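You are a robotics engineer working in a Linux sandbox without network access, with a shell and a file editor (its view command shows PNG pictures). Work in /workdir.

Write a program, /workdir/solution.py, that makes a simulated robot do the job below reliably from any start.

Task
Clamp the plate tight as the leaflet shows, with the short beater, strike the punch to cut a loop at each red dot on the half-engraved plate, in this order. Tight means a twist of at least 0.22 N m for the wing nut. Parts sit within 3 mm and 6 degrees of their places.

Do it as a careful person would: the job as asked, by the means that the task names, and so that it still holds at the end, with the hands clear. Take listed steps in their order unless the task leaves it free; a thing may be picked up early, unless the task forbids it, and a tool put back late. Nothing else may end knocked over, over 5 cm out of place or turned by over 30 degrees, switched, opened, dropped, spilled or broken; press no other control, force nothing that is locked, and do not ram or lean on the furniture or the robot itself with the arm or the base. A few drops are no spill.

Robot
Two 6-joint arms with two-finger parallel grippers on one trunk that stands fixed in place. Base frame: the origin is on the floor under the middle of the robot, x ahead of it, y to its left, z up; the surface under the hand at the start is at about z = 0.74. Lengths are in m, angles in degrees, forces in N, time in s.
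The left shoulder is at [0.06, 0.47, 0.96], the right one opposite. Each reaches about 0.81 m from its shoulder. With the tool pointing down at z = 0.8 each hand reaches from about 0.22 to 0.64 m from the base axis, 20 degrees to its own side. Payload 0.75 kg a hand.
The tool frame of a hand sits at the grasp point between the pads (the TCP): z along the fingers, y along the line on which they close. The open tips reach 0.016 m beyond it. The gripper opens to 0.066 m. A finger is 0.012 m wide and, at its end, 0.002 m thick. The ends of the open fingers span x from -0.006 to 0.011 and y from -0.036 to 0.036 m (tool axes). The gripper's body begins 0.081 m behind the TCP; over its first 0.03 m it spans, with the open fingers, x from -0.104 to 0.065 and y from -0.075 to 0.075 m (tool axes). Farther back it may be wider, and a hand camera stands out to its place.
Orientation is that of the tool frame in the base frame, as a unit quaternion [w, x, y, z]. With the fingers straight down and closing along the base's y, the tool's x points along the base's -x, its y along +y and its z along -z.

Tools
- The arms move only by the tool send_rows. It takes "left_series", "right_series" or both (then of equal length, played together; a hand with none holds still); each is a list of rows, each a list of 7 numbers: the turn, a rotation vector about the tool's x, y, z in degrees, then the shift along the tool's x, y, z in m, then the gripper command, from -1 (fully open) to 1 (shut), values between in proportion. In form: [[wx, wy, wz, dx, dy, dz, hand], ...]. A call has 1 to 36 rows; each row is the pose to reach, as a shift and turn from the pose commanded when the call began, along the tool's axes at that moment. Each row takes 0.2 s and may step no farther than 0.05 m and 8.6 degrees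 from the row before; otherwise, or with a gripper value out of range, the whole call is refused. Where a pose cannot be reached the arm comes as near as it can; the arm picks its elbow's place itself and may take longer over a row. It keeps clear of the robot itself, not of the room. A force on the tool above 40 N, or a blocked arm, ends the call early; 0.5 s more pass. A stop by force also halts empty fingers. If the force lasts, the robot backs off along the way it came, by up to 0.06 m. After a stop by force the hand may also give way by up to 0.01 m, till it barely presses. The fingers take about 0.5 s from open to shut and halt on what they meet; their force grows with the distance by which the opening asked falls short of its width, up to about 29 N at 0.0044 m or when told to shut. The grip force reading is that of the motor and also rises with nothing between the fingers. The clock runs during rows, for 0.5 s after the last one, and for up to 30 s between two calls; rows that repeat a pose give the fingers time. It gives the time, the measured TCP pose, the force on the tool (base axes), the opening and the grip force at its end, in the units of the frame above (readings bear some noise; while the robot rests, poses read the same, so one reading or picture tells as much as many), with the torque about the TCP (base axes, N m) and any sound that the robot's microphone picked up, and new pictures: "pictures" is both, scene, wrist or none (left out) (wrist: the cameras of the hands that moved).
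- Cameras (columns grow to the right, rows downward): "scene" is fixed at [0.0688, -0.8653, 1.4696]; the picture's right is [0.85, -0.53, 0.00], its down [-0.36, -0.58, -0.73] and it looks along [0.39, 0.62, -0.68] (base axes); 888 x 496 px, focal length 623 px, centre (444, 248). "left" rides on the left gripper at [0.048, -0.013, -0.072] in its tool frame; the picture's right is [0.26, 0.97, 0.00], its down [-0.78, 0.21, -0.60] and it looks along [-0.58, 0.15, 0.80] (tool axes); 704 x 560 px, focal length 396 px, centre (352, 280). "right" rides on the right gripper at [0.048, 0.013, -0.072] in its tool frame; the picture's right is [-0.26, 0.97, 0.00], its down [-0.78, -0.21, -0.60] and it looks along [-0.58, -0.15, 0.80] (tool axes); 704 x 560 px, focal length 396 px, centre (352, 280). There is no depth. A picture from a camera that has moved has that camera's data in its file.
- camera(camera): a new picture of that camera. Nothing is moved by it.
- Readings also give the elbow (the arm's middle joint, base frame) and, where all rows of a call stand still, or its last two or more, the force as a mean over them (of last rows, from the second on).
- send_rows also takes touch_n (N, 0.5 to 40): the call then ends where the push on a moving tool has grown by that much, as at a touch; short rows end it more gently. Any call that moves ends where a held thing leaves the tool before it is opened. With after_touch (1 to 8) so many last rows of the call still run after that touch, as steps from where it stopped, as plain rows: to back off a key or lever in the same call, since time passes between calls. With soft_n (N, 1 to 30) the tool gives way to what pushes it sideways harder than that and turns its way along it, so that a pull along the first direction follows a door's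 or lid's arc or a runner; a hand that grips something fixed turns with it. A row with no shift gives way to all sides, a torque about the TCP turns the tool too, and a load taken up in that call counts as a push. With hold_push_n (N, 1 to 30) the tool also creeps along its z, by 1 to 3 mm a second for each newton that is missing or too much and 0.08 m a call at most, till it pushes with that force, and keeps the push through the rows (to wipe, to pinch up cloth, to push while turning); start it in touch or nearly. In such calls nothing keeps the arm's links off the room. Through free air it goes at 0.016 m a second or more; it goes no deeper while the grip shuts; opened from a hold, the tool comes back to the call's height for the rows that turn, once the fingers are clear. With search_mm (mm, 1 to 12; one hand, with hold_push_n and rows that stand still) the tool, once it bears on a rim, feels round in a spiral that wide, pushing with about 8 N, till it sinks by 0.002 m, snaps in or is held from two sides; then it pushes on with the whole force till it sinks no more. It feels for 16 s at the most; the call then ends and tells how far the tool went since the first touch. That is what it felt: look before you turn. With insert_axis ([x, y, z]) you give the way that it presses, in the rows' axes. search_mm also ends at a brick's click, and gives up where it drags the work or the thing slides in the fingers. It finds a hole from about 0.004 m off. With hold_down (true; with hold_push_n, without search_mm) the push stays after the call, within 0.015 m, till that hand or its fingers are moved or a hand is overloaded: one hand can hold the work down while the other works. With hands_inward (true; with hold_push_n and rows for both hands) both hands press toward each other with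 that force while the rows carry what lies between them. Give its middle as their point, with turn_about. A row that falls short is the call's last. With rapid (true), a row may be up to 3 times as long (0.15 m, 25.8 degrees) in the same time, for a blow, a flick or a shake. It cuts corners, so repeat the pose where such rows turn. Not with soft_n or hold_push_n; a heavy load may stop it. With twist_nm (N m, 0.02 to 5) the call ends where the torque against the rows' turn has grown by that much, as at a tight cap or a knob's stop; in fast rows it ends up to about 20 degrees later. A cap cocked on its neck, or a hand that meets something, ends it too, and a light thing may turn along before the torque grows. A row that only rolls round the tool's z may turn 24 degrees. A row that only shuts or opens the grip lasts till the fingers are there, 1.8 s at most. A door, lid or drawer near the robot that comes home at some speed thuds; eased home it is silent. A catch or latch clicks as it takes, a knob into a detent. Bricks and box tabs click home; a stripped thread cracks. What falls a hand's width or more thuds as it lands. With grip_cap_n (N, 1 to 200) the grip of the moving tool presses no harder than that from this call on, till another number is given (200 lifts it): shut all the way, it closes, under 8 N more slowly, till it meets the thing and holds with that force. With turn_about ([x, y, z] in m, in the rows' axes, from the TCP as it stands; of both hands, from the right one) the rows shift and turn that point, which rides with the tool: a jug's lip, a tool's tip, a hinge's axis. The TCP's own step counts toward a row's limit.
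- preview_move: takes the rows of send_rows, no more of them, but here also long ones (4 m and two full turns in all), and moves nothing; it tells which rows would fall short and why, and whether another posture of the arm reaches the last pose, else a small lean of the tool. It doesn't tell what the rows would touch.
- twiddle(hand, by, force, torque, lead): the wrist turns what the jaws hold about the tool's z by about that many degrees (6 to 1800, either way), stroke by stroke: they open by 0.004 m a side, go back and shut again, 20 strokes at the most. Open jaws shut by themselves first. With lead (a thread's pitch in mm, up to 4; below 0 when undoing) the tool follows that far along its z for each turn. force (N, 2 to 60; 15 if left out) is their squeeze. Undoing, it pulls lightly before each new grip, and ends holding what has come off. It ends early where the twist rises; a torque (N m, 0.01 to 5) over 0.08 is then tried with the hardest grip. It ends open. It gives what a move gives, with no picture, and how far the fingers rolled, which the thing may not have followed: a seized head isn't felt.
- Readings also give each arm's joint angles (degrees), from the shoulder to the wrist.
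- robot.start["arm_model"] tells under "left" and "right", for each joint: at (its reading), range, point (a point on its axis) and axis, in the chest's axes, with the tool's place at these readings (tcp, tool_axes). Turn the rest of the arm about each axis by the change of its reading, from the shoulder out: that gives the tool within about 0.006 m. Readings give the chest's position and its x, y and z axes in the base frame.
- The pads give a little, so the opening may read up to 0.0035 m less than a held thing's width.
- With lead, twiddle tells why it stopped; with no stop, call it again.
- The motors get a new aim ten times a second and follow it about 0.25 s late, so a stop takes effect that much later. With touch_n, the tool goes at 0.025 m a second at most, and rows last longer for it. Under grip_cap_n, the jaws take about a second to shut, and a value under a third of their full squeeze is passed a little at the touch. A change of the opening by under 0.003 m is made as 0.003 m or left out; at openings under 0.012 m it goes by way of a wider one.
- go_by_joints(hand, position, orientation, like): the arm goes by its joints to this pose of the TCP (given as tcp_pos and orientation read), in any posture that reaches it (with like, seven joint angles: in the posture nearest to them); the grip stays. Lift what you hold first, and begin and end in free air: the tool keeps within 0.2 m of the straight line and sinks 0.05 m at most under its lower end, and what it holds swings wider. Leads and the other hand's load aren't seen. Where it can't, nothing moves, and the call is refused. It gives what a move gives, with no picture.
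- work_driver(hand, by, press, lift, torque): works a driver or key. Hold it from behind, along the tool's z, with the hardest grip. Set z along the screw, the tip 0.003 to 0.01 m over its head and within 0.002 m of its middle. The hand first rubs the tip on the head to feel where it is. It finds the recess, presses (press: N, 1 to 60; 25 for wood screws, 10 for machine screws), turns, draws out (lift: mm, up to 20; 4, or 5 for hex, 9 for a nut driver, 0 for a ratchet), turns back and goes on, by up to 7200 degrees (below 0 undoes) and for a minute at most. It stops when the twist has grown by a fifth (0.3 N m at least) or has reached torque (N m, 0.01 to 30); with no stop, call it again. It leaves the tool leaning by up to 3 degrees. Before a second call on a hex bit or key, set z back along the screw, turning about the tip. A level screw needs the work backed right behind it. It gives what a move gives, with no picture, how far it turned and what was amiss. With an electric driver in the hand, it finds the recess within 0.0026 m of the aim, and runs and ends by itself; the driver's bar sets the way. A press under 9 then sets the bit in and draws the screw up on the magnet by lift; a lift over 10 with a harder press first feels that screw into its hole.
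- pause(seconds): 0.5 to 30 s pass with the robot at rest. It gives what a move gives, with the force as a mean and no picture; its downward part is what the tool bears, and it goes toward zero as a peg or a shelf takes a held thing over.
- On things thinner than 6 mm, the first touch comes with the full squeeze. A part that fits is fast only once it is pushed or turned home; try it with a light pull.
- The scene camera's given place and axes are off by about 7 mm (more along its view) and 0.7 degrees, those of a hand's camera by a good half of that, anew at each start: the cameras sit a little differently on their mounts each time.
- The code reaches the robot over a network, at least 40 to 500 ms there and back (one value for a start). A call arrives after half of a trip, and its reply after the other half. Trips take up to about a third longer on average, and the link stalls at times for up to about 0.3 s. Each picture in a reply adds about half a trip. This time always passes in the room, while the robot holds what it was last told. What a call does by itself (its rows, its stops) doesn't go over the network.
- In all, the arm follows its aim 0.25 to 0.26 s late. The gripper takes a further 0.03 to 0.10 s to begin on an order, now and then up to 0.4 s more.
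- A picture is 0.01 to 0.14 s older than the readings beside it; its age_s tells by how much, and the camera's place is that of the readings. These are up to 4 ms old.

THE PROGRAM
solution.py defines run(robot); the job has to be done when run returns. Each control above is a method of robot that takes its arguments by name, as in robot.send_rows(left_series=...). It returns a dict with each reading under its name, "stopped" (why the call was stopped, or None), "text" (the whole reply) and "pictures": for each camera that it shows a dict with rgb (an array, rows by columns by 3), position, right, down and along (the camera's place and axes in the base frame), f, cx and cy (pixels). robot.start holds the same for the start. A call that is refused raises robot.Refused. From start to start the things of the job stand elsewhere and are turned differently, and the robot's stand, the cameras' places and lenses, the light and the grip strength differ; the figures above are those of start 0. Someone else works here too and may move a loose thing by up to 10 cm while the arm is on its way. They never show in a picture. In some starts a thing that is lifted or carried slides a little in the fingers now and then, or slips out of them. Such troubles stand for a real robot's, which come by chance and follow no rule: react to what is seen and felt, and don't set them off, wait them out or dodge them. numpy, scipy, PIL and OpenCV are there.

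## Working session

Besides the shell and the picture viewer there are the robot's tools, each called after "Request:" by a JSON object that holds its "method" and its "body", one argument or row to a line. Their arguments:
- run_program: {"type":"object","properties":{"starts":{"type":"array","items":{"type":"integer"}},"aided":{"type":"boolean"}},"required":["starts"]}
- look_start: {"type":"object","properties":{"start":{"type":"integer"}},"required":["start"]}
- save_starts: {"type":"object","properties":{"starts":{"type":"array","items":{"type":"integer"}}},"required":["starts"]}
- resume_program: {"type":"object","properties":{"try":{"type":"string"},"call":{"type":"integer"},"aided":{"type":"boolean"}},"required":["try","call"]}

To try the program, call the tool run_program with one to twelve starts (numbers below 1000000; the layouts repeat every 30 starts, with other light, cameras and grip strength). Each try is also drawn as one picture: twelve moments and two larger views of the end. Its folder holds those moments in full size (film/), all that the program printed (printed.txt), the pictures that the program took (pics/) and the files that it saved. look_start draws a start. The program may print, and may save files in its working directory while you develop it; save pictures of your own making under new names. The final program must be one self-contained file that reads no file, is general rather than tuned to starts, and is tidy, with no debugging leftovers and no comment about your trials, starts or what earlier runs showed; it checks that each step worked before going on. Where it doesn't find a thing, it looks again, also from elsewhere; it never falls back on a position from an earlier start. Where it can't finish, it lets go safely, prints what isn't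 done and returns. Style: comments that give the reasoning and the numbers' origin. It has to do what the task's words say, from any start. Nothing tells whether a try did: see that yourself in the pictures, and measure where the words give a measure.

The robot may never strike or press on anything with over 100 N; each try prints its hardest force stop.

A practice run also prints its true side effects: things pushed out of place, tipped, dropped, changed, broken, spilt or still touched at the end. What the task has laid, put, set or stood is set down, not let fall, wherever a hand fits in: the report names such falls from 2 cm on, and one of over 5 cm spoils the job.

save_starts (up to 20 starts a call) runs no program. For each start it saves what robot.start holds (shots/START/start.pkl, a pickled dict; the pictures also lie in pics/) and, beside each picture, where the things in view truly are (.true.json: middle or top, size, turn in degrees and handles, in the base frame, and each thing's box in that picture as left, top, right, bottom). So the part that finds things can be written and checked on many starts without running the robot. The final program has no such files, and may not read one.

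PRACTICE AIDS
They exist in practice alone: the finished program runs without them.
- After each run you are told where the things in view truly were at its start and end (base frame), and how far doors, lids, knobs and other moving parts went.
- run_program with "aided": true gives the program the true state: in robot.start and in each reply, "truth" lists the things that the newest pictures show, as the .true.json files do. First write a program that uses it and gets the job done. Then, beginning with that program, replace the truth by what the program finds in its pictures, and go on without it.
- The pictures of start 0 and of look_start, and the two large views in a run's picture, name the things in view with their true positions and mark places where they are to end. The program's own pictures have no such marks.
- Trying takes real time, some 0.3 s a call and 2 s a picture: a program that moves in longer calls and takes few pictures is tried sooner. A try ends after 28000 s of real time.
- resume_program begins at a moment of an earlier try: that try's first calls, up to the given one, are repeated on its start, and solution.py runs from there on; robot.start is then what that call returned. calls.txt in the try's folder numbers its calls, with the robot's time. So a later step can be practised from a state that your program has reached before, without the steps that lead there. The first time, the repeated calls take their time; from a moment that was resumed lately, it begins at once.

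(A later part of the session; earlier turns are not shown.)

```bash
cd /workdir && cat src/65_places.py src/70_shop.py src/78_build.py
```

```text
# ----------------------------------------------------------------------------------------------
# The clamp as the leaflet shows it, in the block's frame and in the leaflet's order. Of three
# like parts the far one comes first, while the hand can still lean over the near places.
# ----------------------------------------------------------------------------------------------

class Place:
    """Where a part belongs. `entry`: how many mm over that it meets the rim or stud that guides it;
    nothing guides the plate."""

    def __init__(self, name, station, radius, height, entry):
        self.name, self.entry = name, entry * MM
        self.pose = turn(2, station) @ shift(radius * MM, 0, height * MM)
        self.thing = None

    def choices(self):
        """The poses in which the part may be brought, and what each costs."""
        if self.name == "nut":
            return self.pose @ turn(2, np.arange(0, 180, 7.5)), None
        if self.name == "post":
            # The far one is reached only with the stud between the fingers and the hand close over
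            # the plate's rim. Half way in it is guided enough to be let go.
            rises, spins = np.repeat([0, 2.5, 5], 3), np.tile([0, 2.5, 5], 3)
            return self.pose @ shift(0, 0, rises * MM) @ turn(2, spins), rises / 8
        return self.pose, None

    def met_by(self, pose):
        """Whether a part at this pose is in place, by two thirds of the 3 mm and 6 degrees allowed."""
        off = inv(self.pose) @ pose
        period = {"plate": 360, "strap": 180}.get(self.name)
        slanted = min(angle_between(off[:3, 2], [EZ, -EZ]))
        dbg("met", self.name, pos(off) * 1e3, slanted, heading(off[:3, 0]))
        if self.name == "nut":                  # it hangs loosely on its stud as yet
            return np.linalg.norm(pos(off)) < 4 * MM and slanted < 10
        # Heights are seen less well from above; a part that rests on a rim is at least 4.7 mm too high.
        return (np.linalg.norm(pos(off)[:2]) < 2.2 * MM and pos(off)[2] < 3 * MM and slanted < 4
                and not (period and abs(wrap(heading(off[:3, 0]), period)) > 4))

    def claim(self, thing, pose):
        thing.placed = self.met_by(pose)
        self.thing = thing if thing.placed else None


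STRAP_TOP, NUT_LOOSE = 52, 59.3                 # mm; a nut slides down its stud that far by itself


def leaflet_places():
    return ([Place("anvil", 0, 0, 0, 5.3), Place("ring", 0, 0, 0, 4.7), Place("plate", 0, 0, 12, 0)]
            + [Place("post", a, SOCKET_CIRCLE, 0, SOCKET_HEIGHT) for a in STATIONS]
            + [Place("strap", a, STUD_CIRCLE, 40, STUD_HEIGHT - 40) for a in STATIONS]
            + [Place("nut", a, STUD_CIRCLE, NUT_LOOSE + 1, STUD_HEIGHT - NUT_LOOSE - 1) for a in STATIONS])


# ----------------------------------------------------------------------------------------------
# The workplace: what stands where, and safe ways between postures
# ----------------------------------------------------------------------------------------------

PARKED = np.array([0, -25, 115, 0, 80, 0.0])    # folded back, high over the arm's own side
# Swing of the hand from the way it reaches, pitch, lean and distance of the views of the block.
CALIBRATION_VIEWS = [(-20, -5, 0, 0.4), (-58, 5, 10, 0.29), (68, -10, -20, 0.25), (-12, 15, -10, 0.21),
                     (-95, -15, 15, 0.23)]
# Middles of the views of the table (y towards the arm's own side); they overlap by half.
SWEEP = [(0.66, 0.14), (0.68, 0.33), (0.62, 0.52), (0.42, 0.54), (0.42, 0.38), (0.4, 0.2)]


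class Thing:
    def __init__(self, name, shape, pose):
        self.name, self.shape, self.pose = name, shape, pose
        self.placed = False

    @property
    def middle(self):
        return apply(self.pose, self.shape.middle[None])[0]

    @property
    def round(self):
        """Whether it looks the same however it is turned on the spot."""
        return self.name in ("anvil", "ring", "post", "stand", "punch") and abs(self.pose[2, 2]) > 0.9


def hand_skin(arm, opening):
    """Points on a hand and on what it holds, in the tool's frame."""
    load = [arm.hold.load] if arm.hold else []
    return np.concatenate([BODY_SKIN, finger_points(opening)[::3], *load])


class Shop:
    def __init__(self, robot):
        self.arms = {side: Arm(robot, side) for side in SIDES}
        self.calibration = Calibration(self.arms)
        self.things = []
        self.waiting, self.in_the_way = None, []    # an arm that stays over the block, and its shapes
        self.rng = np.random.default_rng(0)

    @property
    def block(self):
        return self.calibration.block

    def standing(self, *without):
        block = [] if self.block is None else [(BLOCK, self.block)]
        without += tuple(arm.hold.thing for arm in self.arms.values() if arm.hold)
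        return block + [(t.shape, t.pose) for t in self.things if t not in without]

    def named(self, name):
        return [thing for thing in self.things if thing.name == name]

    def hold_on(self, thing):
        return next((arm.hold for arm in self.arms.values() if arm.hold and arm.hold.thing is thing), None)

    def in_stand(self, punch):
        return (not self.hold_on(punch) and punch.round
                and np.linalg.norm(pos(punch.pose) - pos(self.named("stand")[0].pose)) < 0.02)

    def terrain(self, *without):
        return Terrain(self.standing(*without) + self.in_the_way)

    def solids(self, near, *without, block=True):
        """What may hide something near a point from a hand camera. The plate is open to what lies in it."""
        return [(solid, T) for shape, T in self.standing(*without)[not block:] for solid in shape.solids
                if 0.075 * (shape is PLATE) <= np.linalg.norm(apply(T, shape.middle[None])[0] - near) < shape.radius + 0.25]

    def park(self, arm):
        if abs(arm.q - PARKED).max() > 5:
            self.travel(arm, PARKED)

    def end_waiting(self):
        """Frees the arm that stays over the block, once the other is out of its way."""
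        for arm in self.arms.values():
            if self.waiting not in (None, arm):
                self.park(arm)
        self.waiting, self.in_the_way = None, []

    def travel(self, arm, goal, terrain=None, margin=0.02):
        """Goes up, across and down to a posture, no higher than is needed to clear everything."""
        for other in self.arms.values():
            if other not in (arm, self.waiting) and abs(goal - PARKED).max() > 5:
                self.park(other)
        terrain, skin = terrain or self.terrain(), hand_skin(arm, arm.opening)
        start, end = arm.tool, fk(arm.side, goal)
        best, best_gap = None, -np.inf
        for height in TABLE + np.array([0, 0.08, 0.11, 0.14, 0.17, 0.21, 0.26, 0.32]):
            up, down = (shift(max(height - T[2, 3], 0) * EZ) @ T for T in (start, end))
            first = arm.line(start, up, 0.04) if height > start[2, 3] else [arm.q]
            last = [goal]
            for k in range(int(np.ceil((down[2, 3] - end[2, 3]) / 0.04))):
                last.insert(0, posture(arm.side, shift(min(0.04 * k + 0.04, height - end[2, 3]) * EZ) @ end, last[0]))
            across = fk(arm.side, np.linspace(first[-1], last[0], 40))
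            gap = terrain.gap(terrain.wide, across, skin).min()
            if gap > best_gap:
                best, best_gap = first + last, gap
            if gap > margin:
                break
        if best_gap < 0:
            raise Failed("there is no clear way for the arm")
        arm.follow(best, 0.03 if arm.hold else 0.044)

    # -- looking about --

    def peek(self, arm, target, distance, swing=0.0, pitch=-15, lean=0.0):
        """A view of a point from some distance, with the hand swung round by so many degrees."""
        outward = unit((target - SHOULDER[arm.side]) * [1, 1, 0])
        T = viewpoint(arm, target, distance, heading(outward) + swing, pitch, lean)
        terrain, skin = self.terrain(), hand_skin(arm, MAX_OPENING)
        # What is too far for a view from above is looked at more and more from the side.
        for tip in range(0, 70, 3):
            tipped = about(target, twist(np.r_[0, 0, 0, np.radians(tip) * np.cross(outward, EZ)])) @ T
            if joint_room(ik(arm.side, tipped)) > 3 and terrain.gap(terrain.wide, tipped[None], skin)[0] > 0.03:
                self.travel(arm, ik(arm.side, tipped), terrain)
                return [arm.look()]
        return []

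    def calibrate(self, arm):
        """Looks at the block from postures that differ in every joint, till five views agree."""
        views, sighted, side = [], 0, np.sign(-SHOULDER[arm.side][1])
        for k, (swing, pitch, lean, distance) in enumerate(2 * CALIBRATION_VIEWS):
            known = self.block is not None
            target = pos(self.block) if known else np.array([0.47, 0, BLOCK_TOP])
            for view in self.peek(arm, target, distance + 0.01 * k, side * (swing + 4 * k), pitch, side * lean):
                views.append(view)
                fit = spot_block(view, target if known else None)
                if fit:
                    self.calibration.add(view, fit)
                    sighted += 1
            if sighted >= 5 or (sighted == 4 and k >= 4):
                break
        if sighted < 3:
            raise Failed(f"the {arm.side} camera does not find the block")
        mount = spot_fingers(views)
        if mount:
            self.calibration.mounts[arm.side] = mount
            self.calibration.solve()
        return views

    def sweep(self, arm, swing=0.0):
        """Views that cover an arm's half of the table; shut fingers hide less of them."""
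        arm.open_to(0)
        side = np.sign(SHOULDER[arm.side][1])
        return [view for x, y in SWEEP for view in self.peek(arm, np.array([x, side * y, TABLE]), 0.34, swing)]

    def nearest_arm(self, point):
        return self.arms[nearest_side(point)]

    def find(self, looks, count, views, near=None):
        """Poses of things not yet known. Doubtful ones get a closer look, missing ones a wider search.
        A thing that went astray `near` some point may also lie on the block or in the plate."""
        astray, standing = near is not None, self.standing()
        bases = [None] + [base for base in standing if astray and base[0] in (BLOCK, PLATE)]
        for attempt in range(6):
            close = astray and attempt < 3
            area, fits = worktop(self.block), []
            if close:
                area = np.clip([near[:2] - 0.16, near[:2] + 0.16], *area)
            for look, base in itertools.product(looks, bases):
                patch = area if base is None else np.clip(pos(base[1])[:2] + np.array([[-1], [1]]) * base[0].radius, *area)
                if (patch[1] - patch[0]).min() > 0.02:
                    fits += search(views, look, standing, count, patch, base, astray)
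            fits = sorted(fits, key=lambda fit: -fit.rank)[:count]
            doubtful = [fit for fit in fits if fit.match < (0.48 if attempt else 0.6)]
            dbg("find", looks[0].name, attempt, [round(f.match, 2) for f in fits], *([pos(fits[0].pose) * 1e3, fits[0].pose[2, :3]] if astray and fits else []))
            if len(fits) == count and not doubtful:
                return [fit.pose for fit in fits]
            swing = (70, -70, 0)[attempt % 3]
            for fit in doubtful:
                views += self.peek(self.nearest_arm(pos(fit.pose)), pos(fit.pose), 0.2, swing, 0)
            if close:
                views += self.peek(self.nearest_arm(near), near, 0.33, swing)
            elif len(fits) < count or attempt % 2:
                for arm in self.arms.values():
                    views += self.sweep(arm, swing)
        raise Failed(f"a {looks[0].name} was not found")

    def survey(self):
        """Calibrates both arms and finds everything on the table."""
        for arm in self.arms.values():
            arm.anchor(PARKED)
        views = []
        for arm in reversed(self.arms.values()):
            own = self.calibrate(arm)
            own += self.sweep(arm)
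            arm.table_colour = table_colour(own, self.block)
            views += own
        for view in views:
            view.locate()
        leaflet = spot_leaflet(views, self.block)
        if leaflet is not None:
            self.things.append(Thing("leaflet", LEAFLET, leaflet))
        for look in LOOKS:
            self.things += [Thing(look.name, look.shape, T) for T in self.find([look], look.count, views)]
            if look.name == "stand":
                self.things.append(Thing("punch", PUNCH, self.things[-1].pose @ shift(0, 0, PUNCH_IN_STAND)))

    def find_again(self, thing):
        """Looks for a thing that was moved or has slipped away, first round where it was."""
        near, arm = np.append(thing.middle[:2], TABLE + 0.02), self.nearest_arm(thing.middle)
        gone = [thing] + [t for t in self.named("punch") if thing.name == "stand" and self.in_stand(t)]
        self.things = [t for t in self.things if t not in gone]
        arm.open_to(0)
        try:
            looks = [look for look in LOOKS + FALLEN if look.name == thing.name]
            views = self.peek(arm, near, 0.33) + self.peek(arm, near, 0.25, -60, 0)
            before, thing.pose = thing.pose, self.find(looks, 1, views, near)[0]
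            for punch in gone[1:]:
                punch.pose = shift(pos(thing.pose) - pos(before)) @ punch.pose
        finally:
            self.things += gone


# ----------------------------------------------------------------------------------------------
# Putting the clamp together
# ----------------------------------------------------------------------------------------------

def get_clear(shop, trouble):
    """After a stop or a slip: lifts the hands that are down at work. Gives the things that are missing."""
    note("trouble:", trouble)
    dbg("TROUBLE", trouble)
    dropped = [trouble.thing] if isinstance(trouble, Moved) else []
    for arm in shop.arms.values():
        with contextlib.suppress(Lost, Stopped):
            arm.send([arm.command] * 3)         # the fingers get time to shut on nothing
        if arm.hold and not arm.hold.firm:
            dropped.append(arm.hold.thing)
            arm.hold.thing.pose = arm.hold.pose
            arm.hold, arm.load = None, 0.0
            dbg("dropped", dropped[-1], arm.look(), pos(dropped[-1].pose), tru(shop, arm, dropped[-1].name))
        if arm.tool[2, 3] < TABLE + 0.2 and arm is not shop.waiting:
            with contextlib.suppress(Lost, Stopped):
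                arm.rise(0.04)
    return dropped


def recover(shop, thing, trouble, place=None):
    """Gets back to empty hands, and to knowing where a thing is. It may have got into its place after all."""
    for attempt in range(3):
        get_clear(shop, trouble)
        try:
            for arm in shop.arms.values():
                if arm.hold:
                    put_back(arm.hold)
            if place and np.linalg.norm((thing.middle - pos(shop.block @ place.pose))[:2]) < 0.02:
                last, poses = thing.pose, shop.block @ place.pose @ KINDS[thing.name].alike
                thing.pose = poses[np.argmin(angle_between(poses[:, :3, 0], last[:3, 0]))]
                with contextlib.suppress(Lost):
                    return place.claim(thing, inspect(shop, shop.nearest_arm(thing.middle), thing, 3, False))
            return shop.find_again(thing)
        except (Lost, Stopped) as again:
            trouble = again
    raise Failed(f"trouble with a {thing.name}: {trouble}")


def start_station(shop, thing, terrain):
    kind = KINDS[thing.name]
    return Station(kind, thing.pose, terrain, (kind.width, kind.wide))


def fetch(shop, thing):
    """Brings a part that is too far or too cramped to an easier spot, or else a part that is in its way."""
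    neighbours = [t for t in shop.things if t.name in SMALL_PARTS and not t.placed and t is not thing]
    for part in [thing] + [t for t in neighbours if np.linalg.norm(t.middle - thing.middle) < 0.12]:
        move = plan_fetch(KINDS[part.name], part.pose, shop.terrain(part), shop.terrain(), shop.block, shop.rng)
        if move:
            dbg("fetch", part, move.kind.exact, move.side, move.cost, pos(move.start), pos(move.end))
            try:
                hold = take(shop, part, move)
                if hold:
                    set_down(hold, move.end, move.settle)
            except (Lost, Stopped) as trouble:
                recover(shop, part, trouble)
            return True
    return False


def fetch_early(shop, places):
    """Fetches the parts that the finished clamp would shut off, while the block is still bare."""
    clamp = [(KINDS[place.name].shape, shop.block @ place.pose) for place in places]
    for thing in [t for t in shop.things if t.name in SMALL_PARTS]:
        for attempt in range(4):
            if start_station(shop, thing, Terrain(shop.standing(thing) + clamp)).least < 3 or not fetch(shop, thing):
                break


def goal_station(shop, place, thing):
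    kind, (poses, slack) = KINDS[place.name], place.choices()
    for aim in (1, 0):                          # parts are put by sight, and may brush a stud if need be
        goal = Station(kind, shop.block @ poses, Terrain(shop.standing(thing), aim), (kind.width, kind.loose), slack)
        if np.isfinite(goal.least):
            return goal
    raise Failed(f"no hand reaches the place of a {place.name}")


def fit_part(shop, place):
    """Brings a part into its place and sees that it sits there."""
    kind = KINDS[place.name]
    spare = [t for t in shop.things if t.name == place.name and not t.placed]
    goal = goal_station(shop, place, spare[0])
    starts = [start_station(shop, t, shop.terrain(t)) for t in spare]
    thing = spare[np.argmin([min(Move(kind, start, goal).cost, start.least + 10) for start in starts])]
    for attempt in range(14):
        try:
            terrain = shop.terrain(thing)
            start = start_station(shop, thing, terrain)
            move = np.isfinite(start.least) and plan_move(kind, start, goal_station(shop, place, thing), terrain, shop.block, shop.rng)
            if not move:
                if not fetch(shop, thing):
                    raise Failed(f"no hand can take a {thing.name}")
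                continue
            dbg("plan", thing, move.side, move.settle is None, move.cost, move.total, move.searched,
                int(angle_between((move.start @ move.grip)[:3, 2], -EZ)), int(angle_between((move.end @ move.grip)[:3, 2], -EZ)))
            hold = take(shop, thing, move)
            if hold and move.settle is not None:
                set_down(hold, move.end, move.settle)
            elif hold:
                end = inv(shop.block) @ move.end
                insert(hold, end, place.entry + place.pose[2, 3] - end[2, 3])
                thing.pose = shift(0, 0, place.pose[2, 3] - end[2, 3]) @ move.end
                place.claim(thing, inspect(shop, hold.arm, thing, 0.8 if place.entry else 3))
        except (Lost, Stopped) as trouble:
            recover(shop, thing, trouble, place)
        if thing.placed:
            return
    raise Failed(f"a {place.name} does not stay in its place")
```

```bash
cd /workdir && cat src/75_handle.py src/90_run.py
```

```text
# ----------------------------------------------------------------------------------------------
# Taking and putting. The hand's camera sees both the part and its place, so what is corrected
# is the gap between the two, in which the arm's own errors cancel.
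# ----------------------------------------------------------------------------------------------

def imagined(arm, tool, opening):
    """The view that a hand's camera would have from a tool pose; only its geometry is of use."""
    view = copy.copy(arm.view)
    view.tool, view.camera, view.opening = tool, tool @ arm.mount, opening
    return view


def lookout(shop, arm, thing, tool, terrain):
    """A posture a little back from and over a tool pose, with a good view of a thing."""
    best, best_score = None, -np.inf
    opening = arm.opening if arm.hold else MAX_OPENING
    skin = hand_skin(arm, opening)
    others, top = shop.solids(thing.middle, thing), apply(thing.pose, thing.shape.corners)[:, 2].max()
    # A hand that lies nearly level with its camera underneath has to bow to see the table.
    for bow in (0, 25, 45):
        for back, up in itertools.product((0, 0.025, 0.05, 0.08), (0.02, 0.04, 0.07, 0.1, 0.13)):
            q = posture(arm.side, shift(up * EZ) @ tool @ shift(0, 0, -back) @ turn(1, bow), ik(arm.side, tool))
            T = fk(arm.side, q)
            # The hand stays above the thing's top, in case it has been moved under it.
            if terrain.gap(terrain.wide, T[None], skin)[0] > 4 * MM and apply(T, skin)[:, 2].min() > top + 3 * MM:
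                view = imagined(arm, T, opening)
                points = apply(thing.pose, outline(view, thing.shape, thing.pose, 12)[0])
                score = (view.inside(view.project(points), 15) & ~view.hidden(points, others)).mean() - 2 * (back + up)
                if score > best_score:
                    best, best_score = q, score
        if best_score > 0.4:
            break
    if best is None:
        raise Failed(f"there is no room to look at the {thing.name}")
    return best


def refit(shop, views, thing, stray=6, reaches=(22, 14, 8, 5, 3, 3)):
    """Fits a thing that stands on a level top to new views of it."""
    spin = 0.01 if thing.round else stray
    lean = 3 if thing.name == "punch" else 0.5  # it has that much play in its stand
    return fit_shape(views, thing.shape, thing.pose, freedom([stray, stray, 1.5], [lean, lean, spin]),
                     reaches, shop.solids(thing.middle, thing))


class Hold:
    """A thing in a hand. `grip` is the tool's pose in the thing's frame."""

    def __init__(self, shop, arm, thing, kind, grip):
        self.shop, self.arm, self.thing, self.kind, self.grip = shop, arm, thing, kind, grip
        self.skin = np.concatenate([cover(solid, 8 * MM) for solid in thing.shape.solids])
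        self.origin, self.taken = thing.pose, arm.tool      # where it was taken, and the hand's pose then
        self.settled = grip                     # the grip since the thing was last seen to shift

    @property
    def pose(self):
        return self.arm.tool @ inv(self.grip)

    @property
    def load(self):
        """Points of the thing in the tool's frame."""
        return apply(inv(self.grip), self.skin)

    @property
    def firm(self):
        """Whether the thing still keeps the fingers apart; the pads give by up to 3.5 mm."""
        return self.arm.opening > self.kind.width * 0.6 - 2 * MM

    def check(self):
        if not self.firm:
            raise Lost(f"the {self.thing.name} is not in the hand")

    def measure(self, view, pivots=(4, 8, 12, 17, 22)):
        """Sees how the thing sits in the fingers: it can slide along the pads and pivot between them.

        Every picture shows it from the same side, so the fits start from the same grip; one after
        the other they would creep along the line of sight.
        """
        self.check()
        starts = itertools.chain(
            [view.tool @ inv(self.settled), view.tool @ inv(self.grip)],
            (view.tool @ turn(1, sign * a) @ inv(self.grip) for a in pivots for sign in (-1, 1)),
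            (shift(-slide * MM * EZ) @ view.tool @ inv(self.grip) for slide in (5, 10)))
        # The fit turns the thing about its own origin, so the pivot between the pads is moved there.
        A = np.eye(6)
        A[:3, 3:] = np.cross(np.eye(3), pos(view.tool - view.tool @ inv(self.grip))).T
        prior, fits = A.T @ freedom(*self.kind.play, view.tool) @ A, []
        for start in starts:
            fits.append(fit_shape([view], self.kind.held_shape, start, prior, (24, 16, 10, 6, 4, 3, 3)))
            if fits[-1].match > 0.7:
                break
        # Only a clearly better fit is believed over the one that stays near the last grip.
        fit = max(fits, key=lambda fit: fit.match + 0.15 * (fit is fits[0]))
        if fit.match > 0.45:
            self.grip = inv(fit.pose) @ view.tool
            if fit is not fits[0]:
                self.settled = self.grip
        return fit

    def carry(self, pose):
        """Takes the thing to a pose in free air."""
        goal = posture(self.arm.side, pose @ self.grip, self.arm.q, pos(inv(self.grip)))
        self.shop.travel(self.arm, goal)
        self.check()

    def line_up(self, pose, height, tolerance=0.6 * MM):
        return self.arm.line_up(pose @ self.grip, height, pos(inv(self.grip)), tolerance)

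    def above(self, pose):
        """How far the thing is over a pose, where the fingers hold it."""
        return self.arm.tool[2, 3] - (pose @ self.grip)[2, 3]

    def release(self, rise=0.04):
        arm = self.arm
        self.thing.pose = self.pose
        arm.load = 0.0
        arm.relax()
        arm.set_grip(self.kind.loose)
        arm.hold = None
        arm.rise(rise)


def take(shop, thing, move, lift=0.03, views=()):
    """Takes a thing as planned, after a last look at it. If that upsets the plan, it gives None."""
    arm, kind, terrain = shop.arms[move.side], move.kind, shop.terrain()
    tool = move.start @ move.grip
    arm.open_to(MAX_OPENING)
    shop.travel(arm, lookout(shop, arm, thing, tool, terrain), terrain)
    view = arm.look()
    fit = refit(shop, [view, *views], thing)
    dbg("take", thing, view, fit)
    if fit.match < 0.45:
        raise Moved(thing)
    change = fit.pose @ inv(thing.pose)
    thing.pose = change @ move.start
    if np.linalg.norm(pos(change @ tool) - pos(tool)) > 7 * MM or abs(heading(change[:3, 0])) > 8:
        return None
    tool = change @ tool
    above = shift(0.03 * EZ) @ tool
    arm.open_to(kind.wide)
    hover = arm.dipped(posture(arm.side, tool, arm.q), -7 * MM)
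    arm.follow(arm.line(arm.tool, above) + arm.line(above, fk(arm.side, hover)), 0.012)
    # Where the fingers' ends have to be just over the ground, they feel for it.
    ground = shop.terrain(thing)
    gap = ground.gap(ground.tight, tool[None], finger_points(kind.width))[0]
    for attempt in range(3):
        arm.descend(arm.line_up(tool, 7 * MM, tolerance=1.2 * MM), (gap + 2 * MM) * (gap < 3 * MM))
        miss = np.linalg.norm(pos(arm.tool) - pos(tool) + EZ * gap * (gap < 3 * MM))
        dbg("at", untwist(arm.tool @ inv(tool))[3:] * 57, (pos(arm.tool) - pos(tool)) * 1e3, gap * 1e3)
        if miss < (3 + attempt) * MM:
            break
    else:
        raise Lost(f"the fingers do not get round the {thing.name}")
    arm.set_grip(0)
    arm.hold = Hold(shop, arm, thing, kind, inv(thing.pose) @ arm.tool)
    dbg("width", arm.opening)
    arm.hold.check()
    arm.load = kind.mass
    arm.rise(lift, 0.01)
    dbg("lifted", thing, gravity_torque(arm.side, arm.q, arm.load)[1], gravity_torque(arm.side, arm.q, 0)[1], (arm.motors - arm.command_q)[1:3], arm.force)
    arm.hold.check()
    return arm.hold


def set_down(hold, pose, settle=np.eye(4)):
    """Puts a thing down on a level top; `settle` is how it will move once it is let go."""
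    arm, thing = hold.arm, hold.thing
    hold.carry(shift(0.02 * EZ) @ pose)
    if hold.kind.exact:
        view = arm.look()
        fit = hold.measure(view)
        dbg("held", hold.thing, view, fit)
    arm.descend(hold.line_up(pose, 8 * MM, 3 * MM), 2.5 * MM)
    dbg("down", hold.above(pose) * 1e3)
    hold.release()
    thing.pose = shift((pos(thing.pose) - pos(pose)) * [1, 1, 0]) @ settle @ pose
    if not hold.kind.exact:
        hold.shop.find_again(thing)


def put_back(hold):
    """Puts a thing down with the hand as it took it, however it may have turned in the fingers since."""
    pose = hold.taken @ inv(hold.grip)
    low, ground = (apply(T, hold.thing.shape.corners)[:, 2].min() for T in (pose, hold.origin))
    set_down(hold, shift(max(ground - low, 0) * EZ) @ pose)


def align(hold, goal, entry):
    """Brings a thing just over its place (block frame) by sight. Gives that place as this arm sees it,
    and the posture in which the thing enters it."""
    shop, arm, thing = hold.shop, hold.arm, hold.thing
    site, spread = shop.block, inv(freedom([2.5] * 3, [0.5] * 3))
    hold.carry(shift((entry + 0.03) * EZ) @ site @ goal)
    for k in range(4):
        view = arm.look()
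        held = hold.measure(view)
        others = shop.solids(hold.pose[:3, 3], thing, block=False) + [(s, hold.pose) for s in thing.shape.solids]
        fit = fit_shape([view], BLOCK_CLOSE, site, inv(spread), (12, 8, 5, 3, 3), others)
        if fit.match > 0.45:
            site, spread = fit.pose, inv(fit.information)
        spread = spread + inv(freedom([0.4] * 3, [0.1] * 3))
        before = arm.q
        landing = hold.line_up(shift(max(entry - MM, 0) * EZ) @ site @ goal, (7 if entry else 11) * MM)
        dbg("align", thing, view, held, fit, pos(inv(shop.block) @ site) * 1e3, pos(inv(hold.grip)) * 1e3)
        if k and abs(arm.q - before).max() < 0.6:
            break
    return site @ goal, landing


def press_to(hold, seat, depth):
    """Pushes a thing down till it is no more than `depth` over its seat, feeling round if it catches."""
    arm, radius = hold.arm, 1.5 * MM
    for _ in range(8):
        before = hold.above(seat)
        dbg("press", before * 1e3, depth * 1e3, hold.arm.force, (pos(hold.pose) - pos(seat))[:2] * 1e3)
        if before < depth or radius > 5 * MM:
            break
        arm.stir(radius)
        sunk = before - hold.above(seat)
        if sunk < 0.2 * MM:
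            radius += MM
        elif hold.above(seat) > depth:          # it is on its way in, and the push is kept up
            arm.ease([arm.dipped(arm.aim, sunk + 0.5 * MM)], 0.003)
    return hold.above(seat) < depth


def insert(hold, goal, entry):
    """Puts a thing into its place; `entry` is the height over that at which it could catch on a rim."""
    arm = hold.arm
    # What the camera judges worst is how far away the thing is, so later tries are made nearer and farther.
    for farther in np.array([0, 0, 1.5, -1.5, 3, -3]) * MM:
        ahead = inv(hold.shop.block)[:3, :3] @ unit(pos(hold.pose - arm.tool @ arm.mount) * [1, 1, 0])
        seat, landing = align(hold, shift(farther * ahead) @ goal, entry)
        # 5 mm of overtravel press with 5 to 15 N, depending on the arm's reach.
        arm.descend(landing, np.clip(entry, 2.5 * MM, 5 * MM))
        entered = not entry or press_to(hold, seat, max(entry - 2.8 * MM, 2.2 * MM))
        while entry and entered and hold.above(seat) > 1.2 * MM:
            before = hold.above(seat)
            down = min(before + 3 * MM, 8 * MM)
            arm.drive(arm.q, arm.line(arm.tool, shift(0, 0, -down) @ arm.tool, 0.004), 0.003)
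            entered = press_to(hold, seat, max(before - 2 * MM, 2.8 * MM))
            if before < 3.5 * MM:
                break
        if entered:
            dbg("seat", hold.above(seat) * 1e3, arm.force)
            return hold.release()
        arm.rise(entry + 0.01 - hold.above(seat), 0.006)
        hold.settled = hold.grip
        if angle_between(hold.grip[:3, 2], (inv(hold.origin) @ hold.taken)[:3, 2]) > 12:
            break                               # it has turned so far that a new grip is better
    raise Lost(f"the {hold.thing.name} does not go into its place")


def inspect(shop, arm, thing, play, near=True):
    """Sees how a thing sits on the block, by fitting both to the same views; gives its pose there.

    `play`: mm by which its place lets it stray sideways; `near`: whether the hand is over it already.
    """
    arm.open_to(MAX_OPENING)
    pose, seen = thing.pose, 0
    prior = freedom([play, play, 3], [3, 3, 0.01 if thing.round else 5])
    for swing in [None] * near + [0, 60, -60]:
        for view in [arm.look()] if swing is None else shop.peek(arm, thing.middle, 0.2, swing, 10):
            site = fit_shape([view], BLOCK_CLOSE, shop.block, freedom([2] * 3, [0.4] * 3), (10, 7, 5, 3, 3),
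                             shop.solids(thing.middle, block=False))
            error = site.pose @ inv(shop.block) if site.match > 0.4 else np.eye(4)
            fits = []
            for spin in (0, 30, -30, 60, -60, 90) if thing.name == "nut" and not seen else (0,):    # a nut can turn on its stud
                fits.append(fit_shape([view], thing.shape, error @ pose @ turn(2, spin), prior, (14, 9, 6, 4, 3, 3),
                                      shop.solids(thing.middle, thing)))
                if fits[-1].match > 0.65:
                    break
            fit = max(fits, key=lambda fit: fit.match)
            spread = np.sqrt(np.diag(inv(fit.information)))
            dbg("inspect", thing, view, fit, site, spread * ([1e3] * 3 + [57] * 3))
            if fit.match > 0.45:
                pose, prior, seen = inv(error) @ fit.pose, fit.information, seen + 1
                if spread[:3].max() < 1.1 * MM and spread[5] < np.radians(2):
                    thing.pose = pose
                    return inv(shop.block) @ pose
    if seen < 2:
        raise Lost(f"the {thing.name} is not seen in its place")
    thing.pose = pose
    return inv(shop.block) @ pose


# ----------------------------------------------------------------------------------------------
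# The job
# ----------------------------------------------------------------------------------------------

def let_go(shop):
    """Puts back whatever the hands hold, and takes them out of the way."""
    for arm in sorted(2 * list(shop.arms.values()), key=lambda arm: arm is shop.waiting):
        try:
            if arm.hold and arm.hold.thing.name == "punch":
                return_punch(arm.hold, arm.hold.origin)
            elif arm.hold:
                put_back(arm.hold)
            shop.park(arm)
        except Failed as trouble:
            get_clear(shop, trouble)


def run(robot):
    shop, places = Shop(robot), leaflet_places()
    to_do = ["put the clamp together", "tighten the wing nuts", "cut the loops and put the tools back"]
    try:
        shop.survey()
        fetch_early(shop, places)
        for place in places:
            fit_part(shop, place)
        to_do.pop(0)
        tighten_clamp(shop, [place for place in places if place.name == "nut"])
        to_do.pop(0)
        Chasing(shop).finish()
        to_do.pop(0)
    except Failed as trouble:
        dbg("GIVE UP", trouble)
        note("giving up:", trouble)
    let_go(shop)
    note("not done: " + "; ".join(to_do) if to_do else "done")
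```

```bash
cd /workdir && cat src/80_screw.py; cat src/dev_util.py src/dev_r.py
```

```text
# ----------------------------------------------------------------------------------------------
# Turning the wing nuts. An upright hand takes a nut by the tips of its wings and rolls it half a
# turn at a time. Over the far stud the hand has to slant, and a slanted hand can swing only a
# quarter turn round the stud; so there it takes the nut by its tips and by one wing in turn.
# ----------------------------------------------------------------------------------------------

RUN_DOWN = 2150                                 # degrees from where a nut hangs to where it meets the strap
# N m over the reading of a free-running nut. That reading is good to 0.05 N m, so the nut gets 0.22 with room to spare.
TIGHT = 0.35
# The tips span 40.6 mm. Asking 5 mm less gives the full squeeze; but should they slip, the fingers
# do not close past the wings, which would wedge the nut loose again.
ON_TIPS, CLEAR_OF_NUT, HOVER = 35.5 * MM, 58 * MM, 14 * MM
ROLL = np.array([0, 0, 0, 0, 0, 1.0])


class Winding:
    """Works one nut. The hand's `angle` round the stud is zero when it points away from its shoulder."""

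    def __init__(self, shop, nut):
        self.shop, self.nut, self.by_wing = shop, nut, False
        self.stud, self.wings = pos(nut.pose)[:2], heading(nut.pose[:3, 0])
        self.turned, self.gap = 0.0, np.inf     # degrees gone, and the height over the strap as last seen
        self.idle = []                          # angles and twists read while the nut ran free
        side = nearest_side(nut.middle)
        self.arm, self.outward = shop.arms[side], heading(nut.middle - SHOULDER[side])
        # The least slant that keeps elbow and wrist well bent. `share` of a stroke is made by swinging
        # round the stud and the rest by rolling, which tips the fingers but needs no reach.
        for self.span, self.share, self.slant in itertools.chain(
                itertools.product([180], [0], range(0, 13, 2)),
                itertools.product([90], (1, 0.9, 0.8, 0.7, 0.6), range(20, 54, 2))):
            q = ik(side, self.pose(np.array([0, self.span / 2])))
            if q[:, 2].min() > 34 and q[:, 4].min() > 19:
                dbg("winding", side, self.span, self.share, self.slant)
                return
        raise Failed("no hand reaches a nut to turn it")

    @property
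    def foot(self):
        return self.shop.block[2, 3] + np.interp(self.turned, [0, RUN_DOWN], [NUT_LOOSE, STRAP_TOP]) * MM

    @property
    def angle(self):
        return wrap(heading(self.arm.tool[:3, 1]) - 90 - self.outward)

    def pose(self, angle):
        """The tool's pose in the grip. A wing is taken in its middle, clear of hub and stud."""
        out, up, depth = np.array((13, 20, 11) if self.by_wing else (0, 19, 5 if self.share else 8)) * MM
        rest = np.radians((1 - self.share) * angle)
        roll = np.degrees(np.arctan2(np.sin(rest), np.cos(rest) * np.cos(np.radians(self.slant))))
        return (shift(*self.stud, self.foot + up) @ shift(*-polar(out, self.outward + angle), 0)
                @ pointing(self.outward + self.share * angle, self.slant) @ turn(2, -roll) @ shift(0, 0, -depth))

    def arc(self, first, last, up=0.0):
        """Postures from one angle to another, both included."""
        angles = np.linspace(first, last, 2 + int(abs(first - last) * self.share / 7.6))
        return [posture(self.arm.side, shift(up * EZ) @ self.pose(angle), self.arm.q) for angle in angles]

    def roll(self, degrees):
        self.arm.ease([self.arm.aim - ROLL * degrees], 0.055)

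    def miss(self, angle):
        """How far the pads are from where they should be."""
        return pos((self.arm.tool - self.pose(angle)) @ shift(0.01 * EZ))

    def glance(self):
        """Sees where the nut is for this arm and how its wings stand; tells whether it is seen."""
        nut, view, fits = self.nut, self.arm.look(), []
        guess = shift(*self.stud, self.foot) @ turn(2, self.wings)
        for lag in (0, 25, -25, 50, 75, 100, -50):
            fits.append(fit_shape([view], NUT, guess @ turn(2, lag), freedom([2.5] * 3, [1, 1, 15]),
                                  (22, 14, 8, 5, 3, 3), self.shop.solids(nut.middle, nut)))
            if fits[-1].match > 0.7:
                break
        fit = max(fits, key=lambda fit: fit.match)
        lag = wrap(heading(fit.pose[:3, 0]) - self.wings - 40, 180) + 40
        dbg("glance", nut, view, fit, (pos(fit.pose) - pos(guess)) * 1e3, "lag %.0f" % lag, tru(self.shop, self.arm, 'nut', nut.middle), tru(self.shop, self.arm, 'strap', nut.middle))
        if fit.match > 0.45:
            self.stud, self.wings = pos(fit.pose)[:2], self.wings + lag
            self.turned = self.turned and max(self.turned - lag, 0)
            self.gap = fit.pose[2, 3] - self.shop.block[2, 3] - STRAP_TOP * MM
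            nut.pose = shift(*pos(nut.pose)[:2], self.foot) @ turn(2, self.wings)
        return fit.match > 0.45

    def sight(self):
        """Comes to the nut from anywhere."""
        shop, arm, terrain = self.shop, self.arm, self.shop.terrain()
        arm.open_to(MAX_OPENING)
        for angle in (20, -25, 45):
            shop.travel(arm, lookout(shop, arm, self.nut, self.pose(angle), terrain), terrain)
            if self.glance():
                return
        raise Moved(self.nut)

    def choose(self):
        """Picks the grip that suits the wings; gives the angle at which the stroke begins."""
        wings = self.wings - self.outward
        # For the last strokes the tips are taken askew, so that the squeeze helps the turn.
        lead = 15 * (self.turned > RUN_DOWN - self.span)
        if not self.share:
            return wrap(wings - 110, 180) + 20 + lead
        start = wrap(wings - 8, 90) + 8
        self.by_wing = abs(wrap(wings - start, 180)) < 1
        return min(start + lead * (not self.by_wing), 50)

    def state(self, angle):
        a = self.arm; M = np.array(a.reply[a.side + '_ft_torque'])
        return '%s %.0f w %.1f G %.0f Mz %.2f miss %s dq %s' % ('WING' if self.by_wing else 'tips', angle, a.opening * 1e3, a.reply[a.side + '_grasp_force'], M[2], (self.miss(angle) * 1e3).round(1), a.q - a.aim)

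    def take(self):
        """Swings back and takes the nut; gives the angle there, or None if that went amiss."""
        arm, start = self.arm, self.choose()
        arm.open_to(CLEAR_OF_NUT)
        if self.share or abs(self.miss(self.angle)).max() > 4 * MM:
            # Coming down to the hover leaves the shoulder's friction taken up for the last bit.
            arm.follow(self.arc(self.angle, start, HOVER + 8 * MM) + [arm.dipped(self.arc(start, start)[0], -HOVER)], 0.03)
        else:
            self.roll(start - self.angle)
        dbg("hover", self.state(start))
        if not self.glance():
            return self.sight()
        start = self.choose()
        if abs(start - self.angle) > 30:
            return None
        if abs(self.miss(start)).max() > 2.5 * MM:
            arm.descend(arm.line_up(self.pose(start), HOVER - 2 * MM, 0.01 * EZ, 1.5 * MM), speed=0.006)
        elif abs(start - self.angle) > 3:
            self.roll(start - self.angle)
        if abs(self.miss(start)).max() > 4 * MM:
            dbg("MISS", self.state(start))
            return None
        arm.set_grip(0 if self.by_wing else ON_TIPS)
        dbg("grip", self.state(start))
        least, most = (1.5, 8) if self.by_wing else (33, 44)
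        if least * MM < arm.opening < most * MM:
            return start
        return arm.set_grip(CLEAR_OF_NUT)

    def twist(self, angle):
        """The twist on the nut: the reading, less what the joints' friction gave at this angle before."""
        reading = self.arm.reply[self.arm.side + "_ft_torque"][2]
        angles, readings = np.array(self.idle or [(0, reading)]).T
        weights = np.exp(-0.5 * ((angles - angle) / 8) ** 2) + 1e-3
        if self.turned < RUN_DOWN - self.span - 50 and reading < TIGHT:
            self.idle.append((angle, reading))
        return reading - np.average(readings, weights=weights)

    def stroke(self):
        """Turns the nut as far as the hand goes, or till it resists. Gives the twist that it bore
        if it was TIGHT or the grip gave way, and else zero."""
        arm, start = self.arm, self.take()
        if start is None:
            return 0.0
        last = -self.span / 2
        angle, twists, openings, gave = start, [0.0], [arm.opening], False
        try:
            while angle > last and max(twists) < TIGHT and not gave:
                # Till it has caught the thread, the nut is kept down so that it stays on its stud.
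                loose, late = self.turned < 200, self.turned + start - angle > RUN_DOWN - 30
                step = min(6 if late else 16 if loose or self.share else 31, angle - last)
                if self.share:
                    arm.ease(self.arc(angle, angle - step, -3 * MM * loose)[1:], 0.02, hold=1 + late)
                else:
                    self.roll(-step)
                angle -= step
                twists.append(self.twist(angle))
                openings.append(arm.opening)
                gave = (arm.opening > min(openings) + 1.5 * MM if self.by_wing else arm.opening < max(openings) - 1.5 * MM)
                if loose and self.miss(angle)[2] > 5 * MM:
                    break
        except Lost:
            gave = True
        self.wings, self.turned = self.wings - start + self.angle, self.turned + start - self.angle
        if max(twists) > TIGHT / 2:
            arm.relax()
        with contextlib.suppress(Lost):
            arm.set_grip(CLEAR_OF_NUT)
        dbg("stroke", int(self.turned), gave, np.array(twists[1:]), *([(np.array(openings) * 1e3).round(1)] if self.turned > RUN_DOWN else []))
        return max(twists) if gave or max(twists) >= TIGHT else 0.0

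    def wind(self, tight):
        """Runs the nut down till it is just short of the strap, or tightens it."""
        self.sight()
        wanted = TIGHT - 0.05
        for _ in range(60):
            if not tight and self.turned > RUN_DOWN - 200:
                return self.arm.rise(0.03)
            try:
                twist = self.stroke()
                if twist > wanted:
                    self.arm.rise(0.03)
                    self.sight()
                    # Seen from close by, a nut looks up to 2.5 mm higher than it is.
                    if self.turned > RUN_DOWN - 300 and self.gap < 4 * MM:
                        return
                elif twist:
                    # A grip that gives way early is tried anew; weak fingers may get no further than this.
                    wanted = max(wanted - 0.025, 0.22)
            except (Lost, Stopped) as trouble:
                if isinstance(trouble, Moved):
                    raise
                self.arm.open_to(CLEAR_OF_NUT)
                get_clear(self.shop, trouble)
                self.sight()
        raise Failed("a nut does not get tight")


def tighten_clamp(shop, places):
    """All nuts are run down before any is tightened, so that the plate is not tipped."""
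    windings = {place: Winding(shop, place.thing) for place in places}
    steps = [(place, False) for place in places[::-1]] + [(place, True) for place in places]
    for attempt in range(len(steps) + 3):
        place, tight = steps[0]
        try:
            windings[place].wind(tight)
            steps.pop(0)
        except Moved as trouble:                # it has come off its stud
            recover(shop, place.thing, trouble)
            place.thing.placed = False
            fit_part(shop, place)
            windings[place] = Winding(shop, place.thing)
        if not steps:
            return
    raise Failed("a nut keeps coming off its stud")


import pickle
np.set_printoptions(linewidth=200, suppress=True, precision=2)
def draw(view, things, scale=1, crop=None, size=None):
    """things: list of (shape, T). returns BGR image"""
    im = np.clip(view.image, 0, 255).astype(np.uint8)[:, :, ::-1].copy()
    o = np.zeros(2)
    if crop is not None:
        c = view.project(np.asarray(crop[0], float)[None])[0]; w = int(crop[1] * view.f / np.linalg.norm(crop[0] - pos(view.camera)))
        o = np.clip(np.round(c - w), -5000, 5000); M = np.float32([[1, 0, -o[0]], [0, 1, -o[1]]]); im = cv2.warpAffine(im, M, (2 * w, 2 * w))
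        scale = (size or 400) / (2 * w)
    im = cv2.resize(im, None, fx=scale, fy=scale, interpolation=cv2.INTER_CUBIC if scale > 1 else cv2.INTER_AREA)
    for shape, T in things:
        P, n, c = outline(view, shape, T, 4.0)
        if not len(P): continue
        W = apply(T, P); hid = view.hidden(W)
        for uv, h in zip(view.project(W), hid):
            x = ((uv - o + .5) * scale - .5) * 16
            if abs(x).max() < 1e6: cv2.circle(im, (int(x[0]), int(x[1])), 14, (0, 0, 255) if h else (0, 255, 0), -1, cv2.LINE_AA, 4)
    return im
def mont(ims, cols, scale=1.0):
    ims = [cv2.resize(i, None, fx=scale, fy=scale, interpolation=cv2.INTER_AREA) for i in ims]
    h = max(i.shape[0] for i in ims); w = max(i.shape[1] for i in ims); rows = (len(ims) + cols - 1) // cols
    M = np.zeros((rows * h, cols * w, 3), np.uint8)
    for k, i in enumerate(ims): M[k // cols * h:k // cols * h + i.shape[0], k % cols * w:k % cols * w + i.shape[1]] = i
    return M
class FakeArm:
    pass
def pack(v):
    return dict(side=v.arm.side, motors=v.motors, opening=v.opening, rgb=v.rgb, f=v.f, c=v.centre, offsets=v.arm.offsets.copy(), mount=v.arm.mount.copy())
def unpack(d, cal=None):
    a = FakeArm(); a.side, a.motors, a.opening = d['side'], d['motors'], d['opening']
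    a.offsets, a.mount = (d['offsets'], d['mount']) if cal is None else cal[d['side']]
    return View(a, dict(rgb=d['rgb'], f=d['f'], cx=d['c'][0] + .5, cy=d['c'][1] + .5))
_vinit = View.__init__
def _init(self, arm, picture):
    _vinit(self, arm, picture); self.rgb = picture['rgb']
View.__init__ = _init
NAMES={'round anvil':('anvil',ANVIL),'leather ring':('ring',RING),'half-engraved plate':('plate',PLATE),'heel post':('post',POST),'clamp strap':('strap',STRAP),'wing nut':('nut',NUT),'short beater':('beater',BEATER),'teal punch':('punch',PUNCH),'punch stand':('stand',STAND),'leaflet':('leaflet',LEAFLET)}
def truth_pose(t):
    n,sh=NAMES[t['name']]
    return n,sh,shift(t['centre'])@turn(2,t['yaw']+(90 if n in('plate','leaflet') else 0))@turn(0,t['tilt'] if n!='punch' else 0)@shift(-sh.middle)
DBG={'n':0,'calls':0}; SEEN=set()
class Counting:
    def __init__(s,r): s.r=r
    def __getattr__(s,n):
        a=getattr(s.r,n)
        if n in('send_rows','go_by_joints','camera','pause','twiddle','preview_move'):
            def f(**k):
                DBG['calls']+=1; r=a(**k); DBG['t']=r.get('time_s',0) if isinstance(r,dict) else 0
                for l in r.get('text','').split('\n'):
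                    if 'sound' in l.lower() or 'hear' in l.lower(): LOG('SOUND '+l)
                    elif not l.startswith(('time_s','left','right','chest')) and l.strip() not in ('','done','Done.'):
                        key=''.join(c for c in l if c.isalpha())
                        if key not in SEEN or 'short' in l or 'reach' in l: LOG('TEXT '+l)
                        SEEN.add(key)
                return r
            return f
        return a
def dbg(tag,*a):
    out=[tag]; view=None; th=None; things=[]
    for x in a:
        if isinstance(x,View): view=x
        elif isinstance(x,Thing): th=x; out.append(x.name)
        elif isinstance(x,tuple) and isinstance(x[-1],Fit): out.append('m%.2f/%d'%(x[1].match,x[1].count)); things.append((x[0],x[1].pose))
        elif isinstance(x,Fit):
            out.append('m%.2f/%d'%(x.match,x.count)); things.append((BLOCK if things or th is None else th.shape,x.pose))
            if len(things)==1 and th is not None and tag=='take': out.append(str(((pos(x.pose)-pos(th.pose))*1e3).round(1)))
        elif isinstance(x,float): out.append('%.4g'%x)
        else: out.append(str(x))
    if view is not None:
        DBG['n']+=1; out.append('#%d'%DBG['n']); cv2.imwrite('d%03d.jpg'%DBG['n'],draw(view,things),[1,88])
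    LOG(' '.join(out))
def LOG(s):
    with open('log.txt','a') as f: f.write('[%d %.0fs] %s\n'%(DBG['calls'],DBG.get('t',0),s))
def save_state(shop,name):
    rs=[(a,a.robot) for a in shop.arms.values()]
    for a,r in rs: a.robot=None
    import io
    pickle.dump((shop_state(shop),dict(DBG)),open('state_%s.pkl'%name,'wb'))
    for a,r in rs: a.robot=r
    LOG('STATE %s at call %d'%(name,DBG['calls']))
def shop_state(shop):
    arms={s:{k:v for k,v in a.__dict__.items() if k not in('view','reply','robot','hold')} for s,a in shop.arms.items()}
    for s,a in shop.arms.items(): arms[s]['held']=a.hold and (shop.things.index(a.hold.thing),a.hold.grip)
    c=shop.calibration
    return dict(arms=arms,views={s:pack(a.view) for s,a in shop.arms.items()},cal={k:v for k,v in c.__dict__.items() if k!='arms'},things=[(t.name,t.pose,t.placed) for t in shop.things])
SHAPES={n:s for n,s in NAMES.values()}
def load_state(robot,path):
    st,d=pickle.load(open(path,'rb')); DBG.update(d); shop=Shop.__new__(Shop); shop.arms={}
    for s,v in st['arms'].items():
        a=Arm.__new__(Arm); a.adrift=False; a.__dict__.update(v); a.robot=robot; a.hold=None; a.view=unpack(st['views'][s]); a.view.arm=a; shop.arms[s]=a
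    shop.calibration=Calibration(shop.arms); shop.calibration.__dict__.update(st['cal']); shop.rng=np.random.default_rng(0); shop.things=[]; shop.in_the_way=[]; shop.waiting=None
    for n,T,p in st['things']:
        t=Thing(n,SHAPES[n],T); t.placed=p; shop.things.append(t)
    for a in shop.arms.values():
        if getattr(a,'held',None): t=shop.things[a.held[0]]; a.hold=Hold(shop,a,t,KINDS[t.name],a.held[1])
    return shop
def dev_places(shop):
    places=leaflet_places()
    for p in places:
        for t in shop.things:
            if t.name==p.name and t.placed and np.linalg.norm(pos(shop.block@p.pose)-pos(t.pose))<.02: p.thing=t
    return places
def tru(shop,a,name,near=None):
    out=[]
    for t in a.reply.get('truth',[]):
        if NAMES.get(t['name'],[0])[0]==name and (near is None or np.linalg.norm(t['centre']-near)<.04):
            out.append('%s y%s t%s'%((apply(inv(shop.block),np.array([t['centre']]))[0]*1e3).round(1),t['yaw'],t['tilt']))
    return ' '.join(out)

import traceback
_run,_fit,_tight,_fe,_let=run,fit_part,tighten_clamp,fetch_early,let_go
def fetch_early(shop,p): save_state(shop,'cal'); _fe(shop,p); save_state(shop,'fetched')
def fit_part(shop,p):
    _fit(shop,p); save_state(shop,'p%d'%(sum(t.placed for t in shop.things)-1))
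def tighten_clamp(shop,n): _tight(shop,n); save_state(shop,'tight')
def let_go(shop):
    save_state(shop,'last')
    if not any(a.hold for a in shop.arms.values()) and all(t.placed for t in shop.named('nut')):
        L=shop.arms['left']; L.open_to(MAX_OPENING); dbg('end',*shop.peek(L,apply(shop.named('plate')[0].pose,DOTS)[1],.2))
    _let(shop)
def run(robot):
    try: _run(Counting(robot))
    except Exception: LOG(traceback.format_exc()); raise
```

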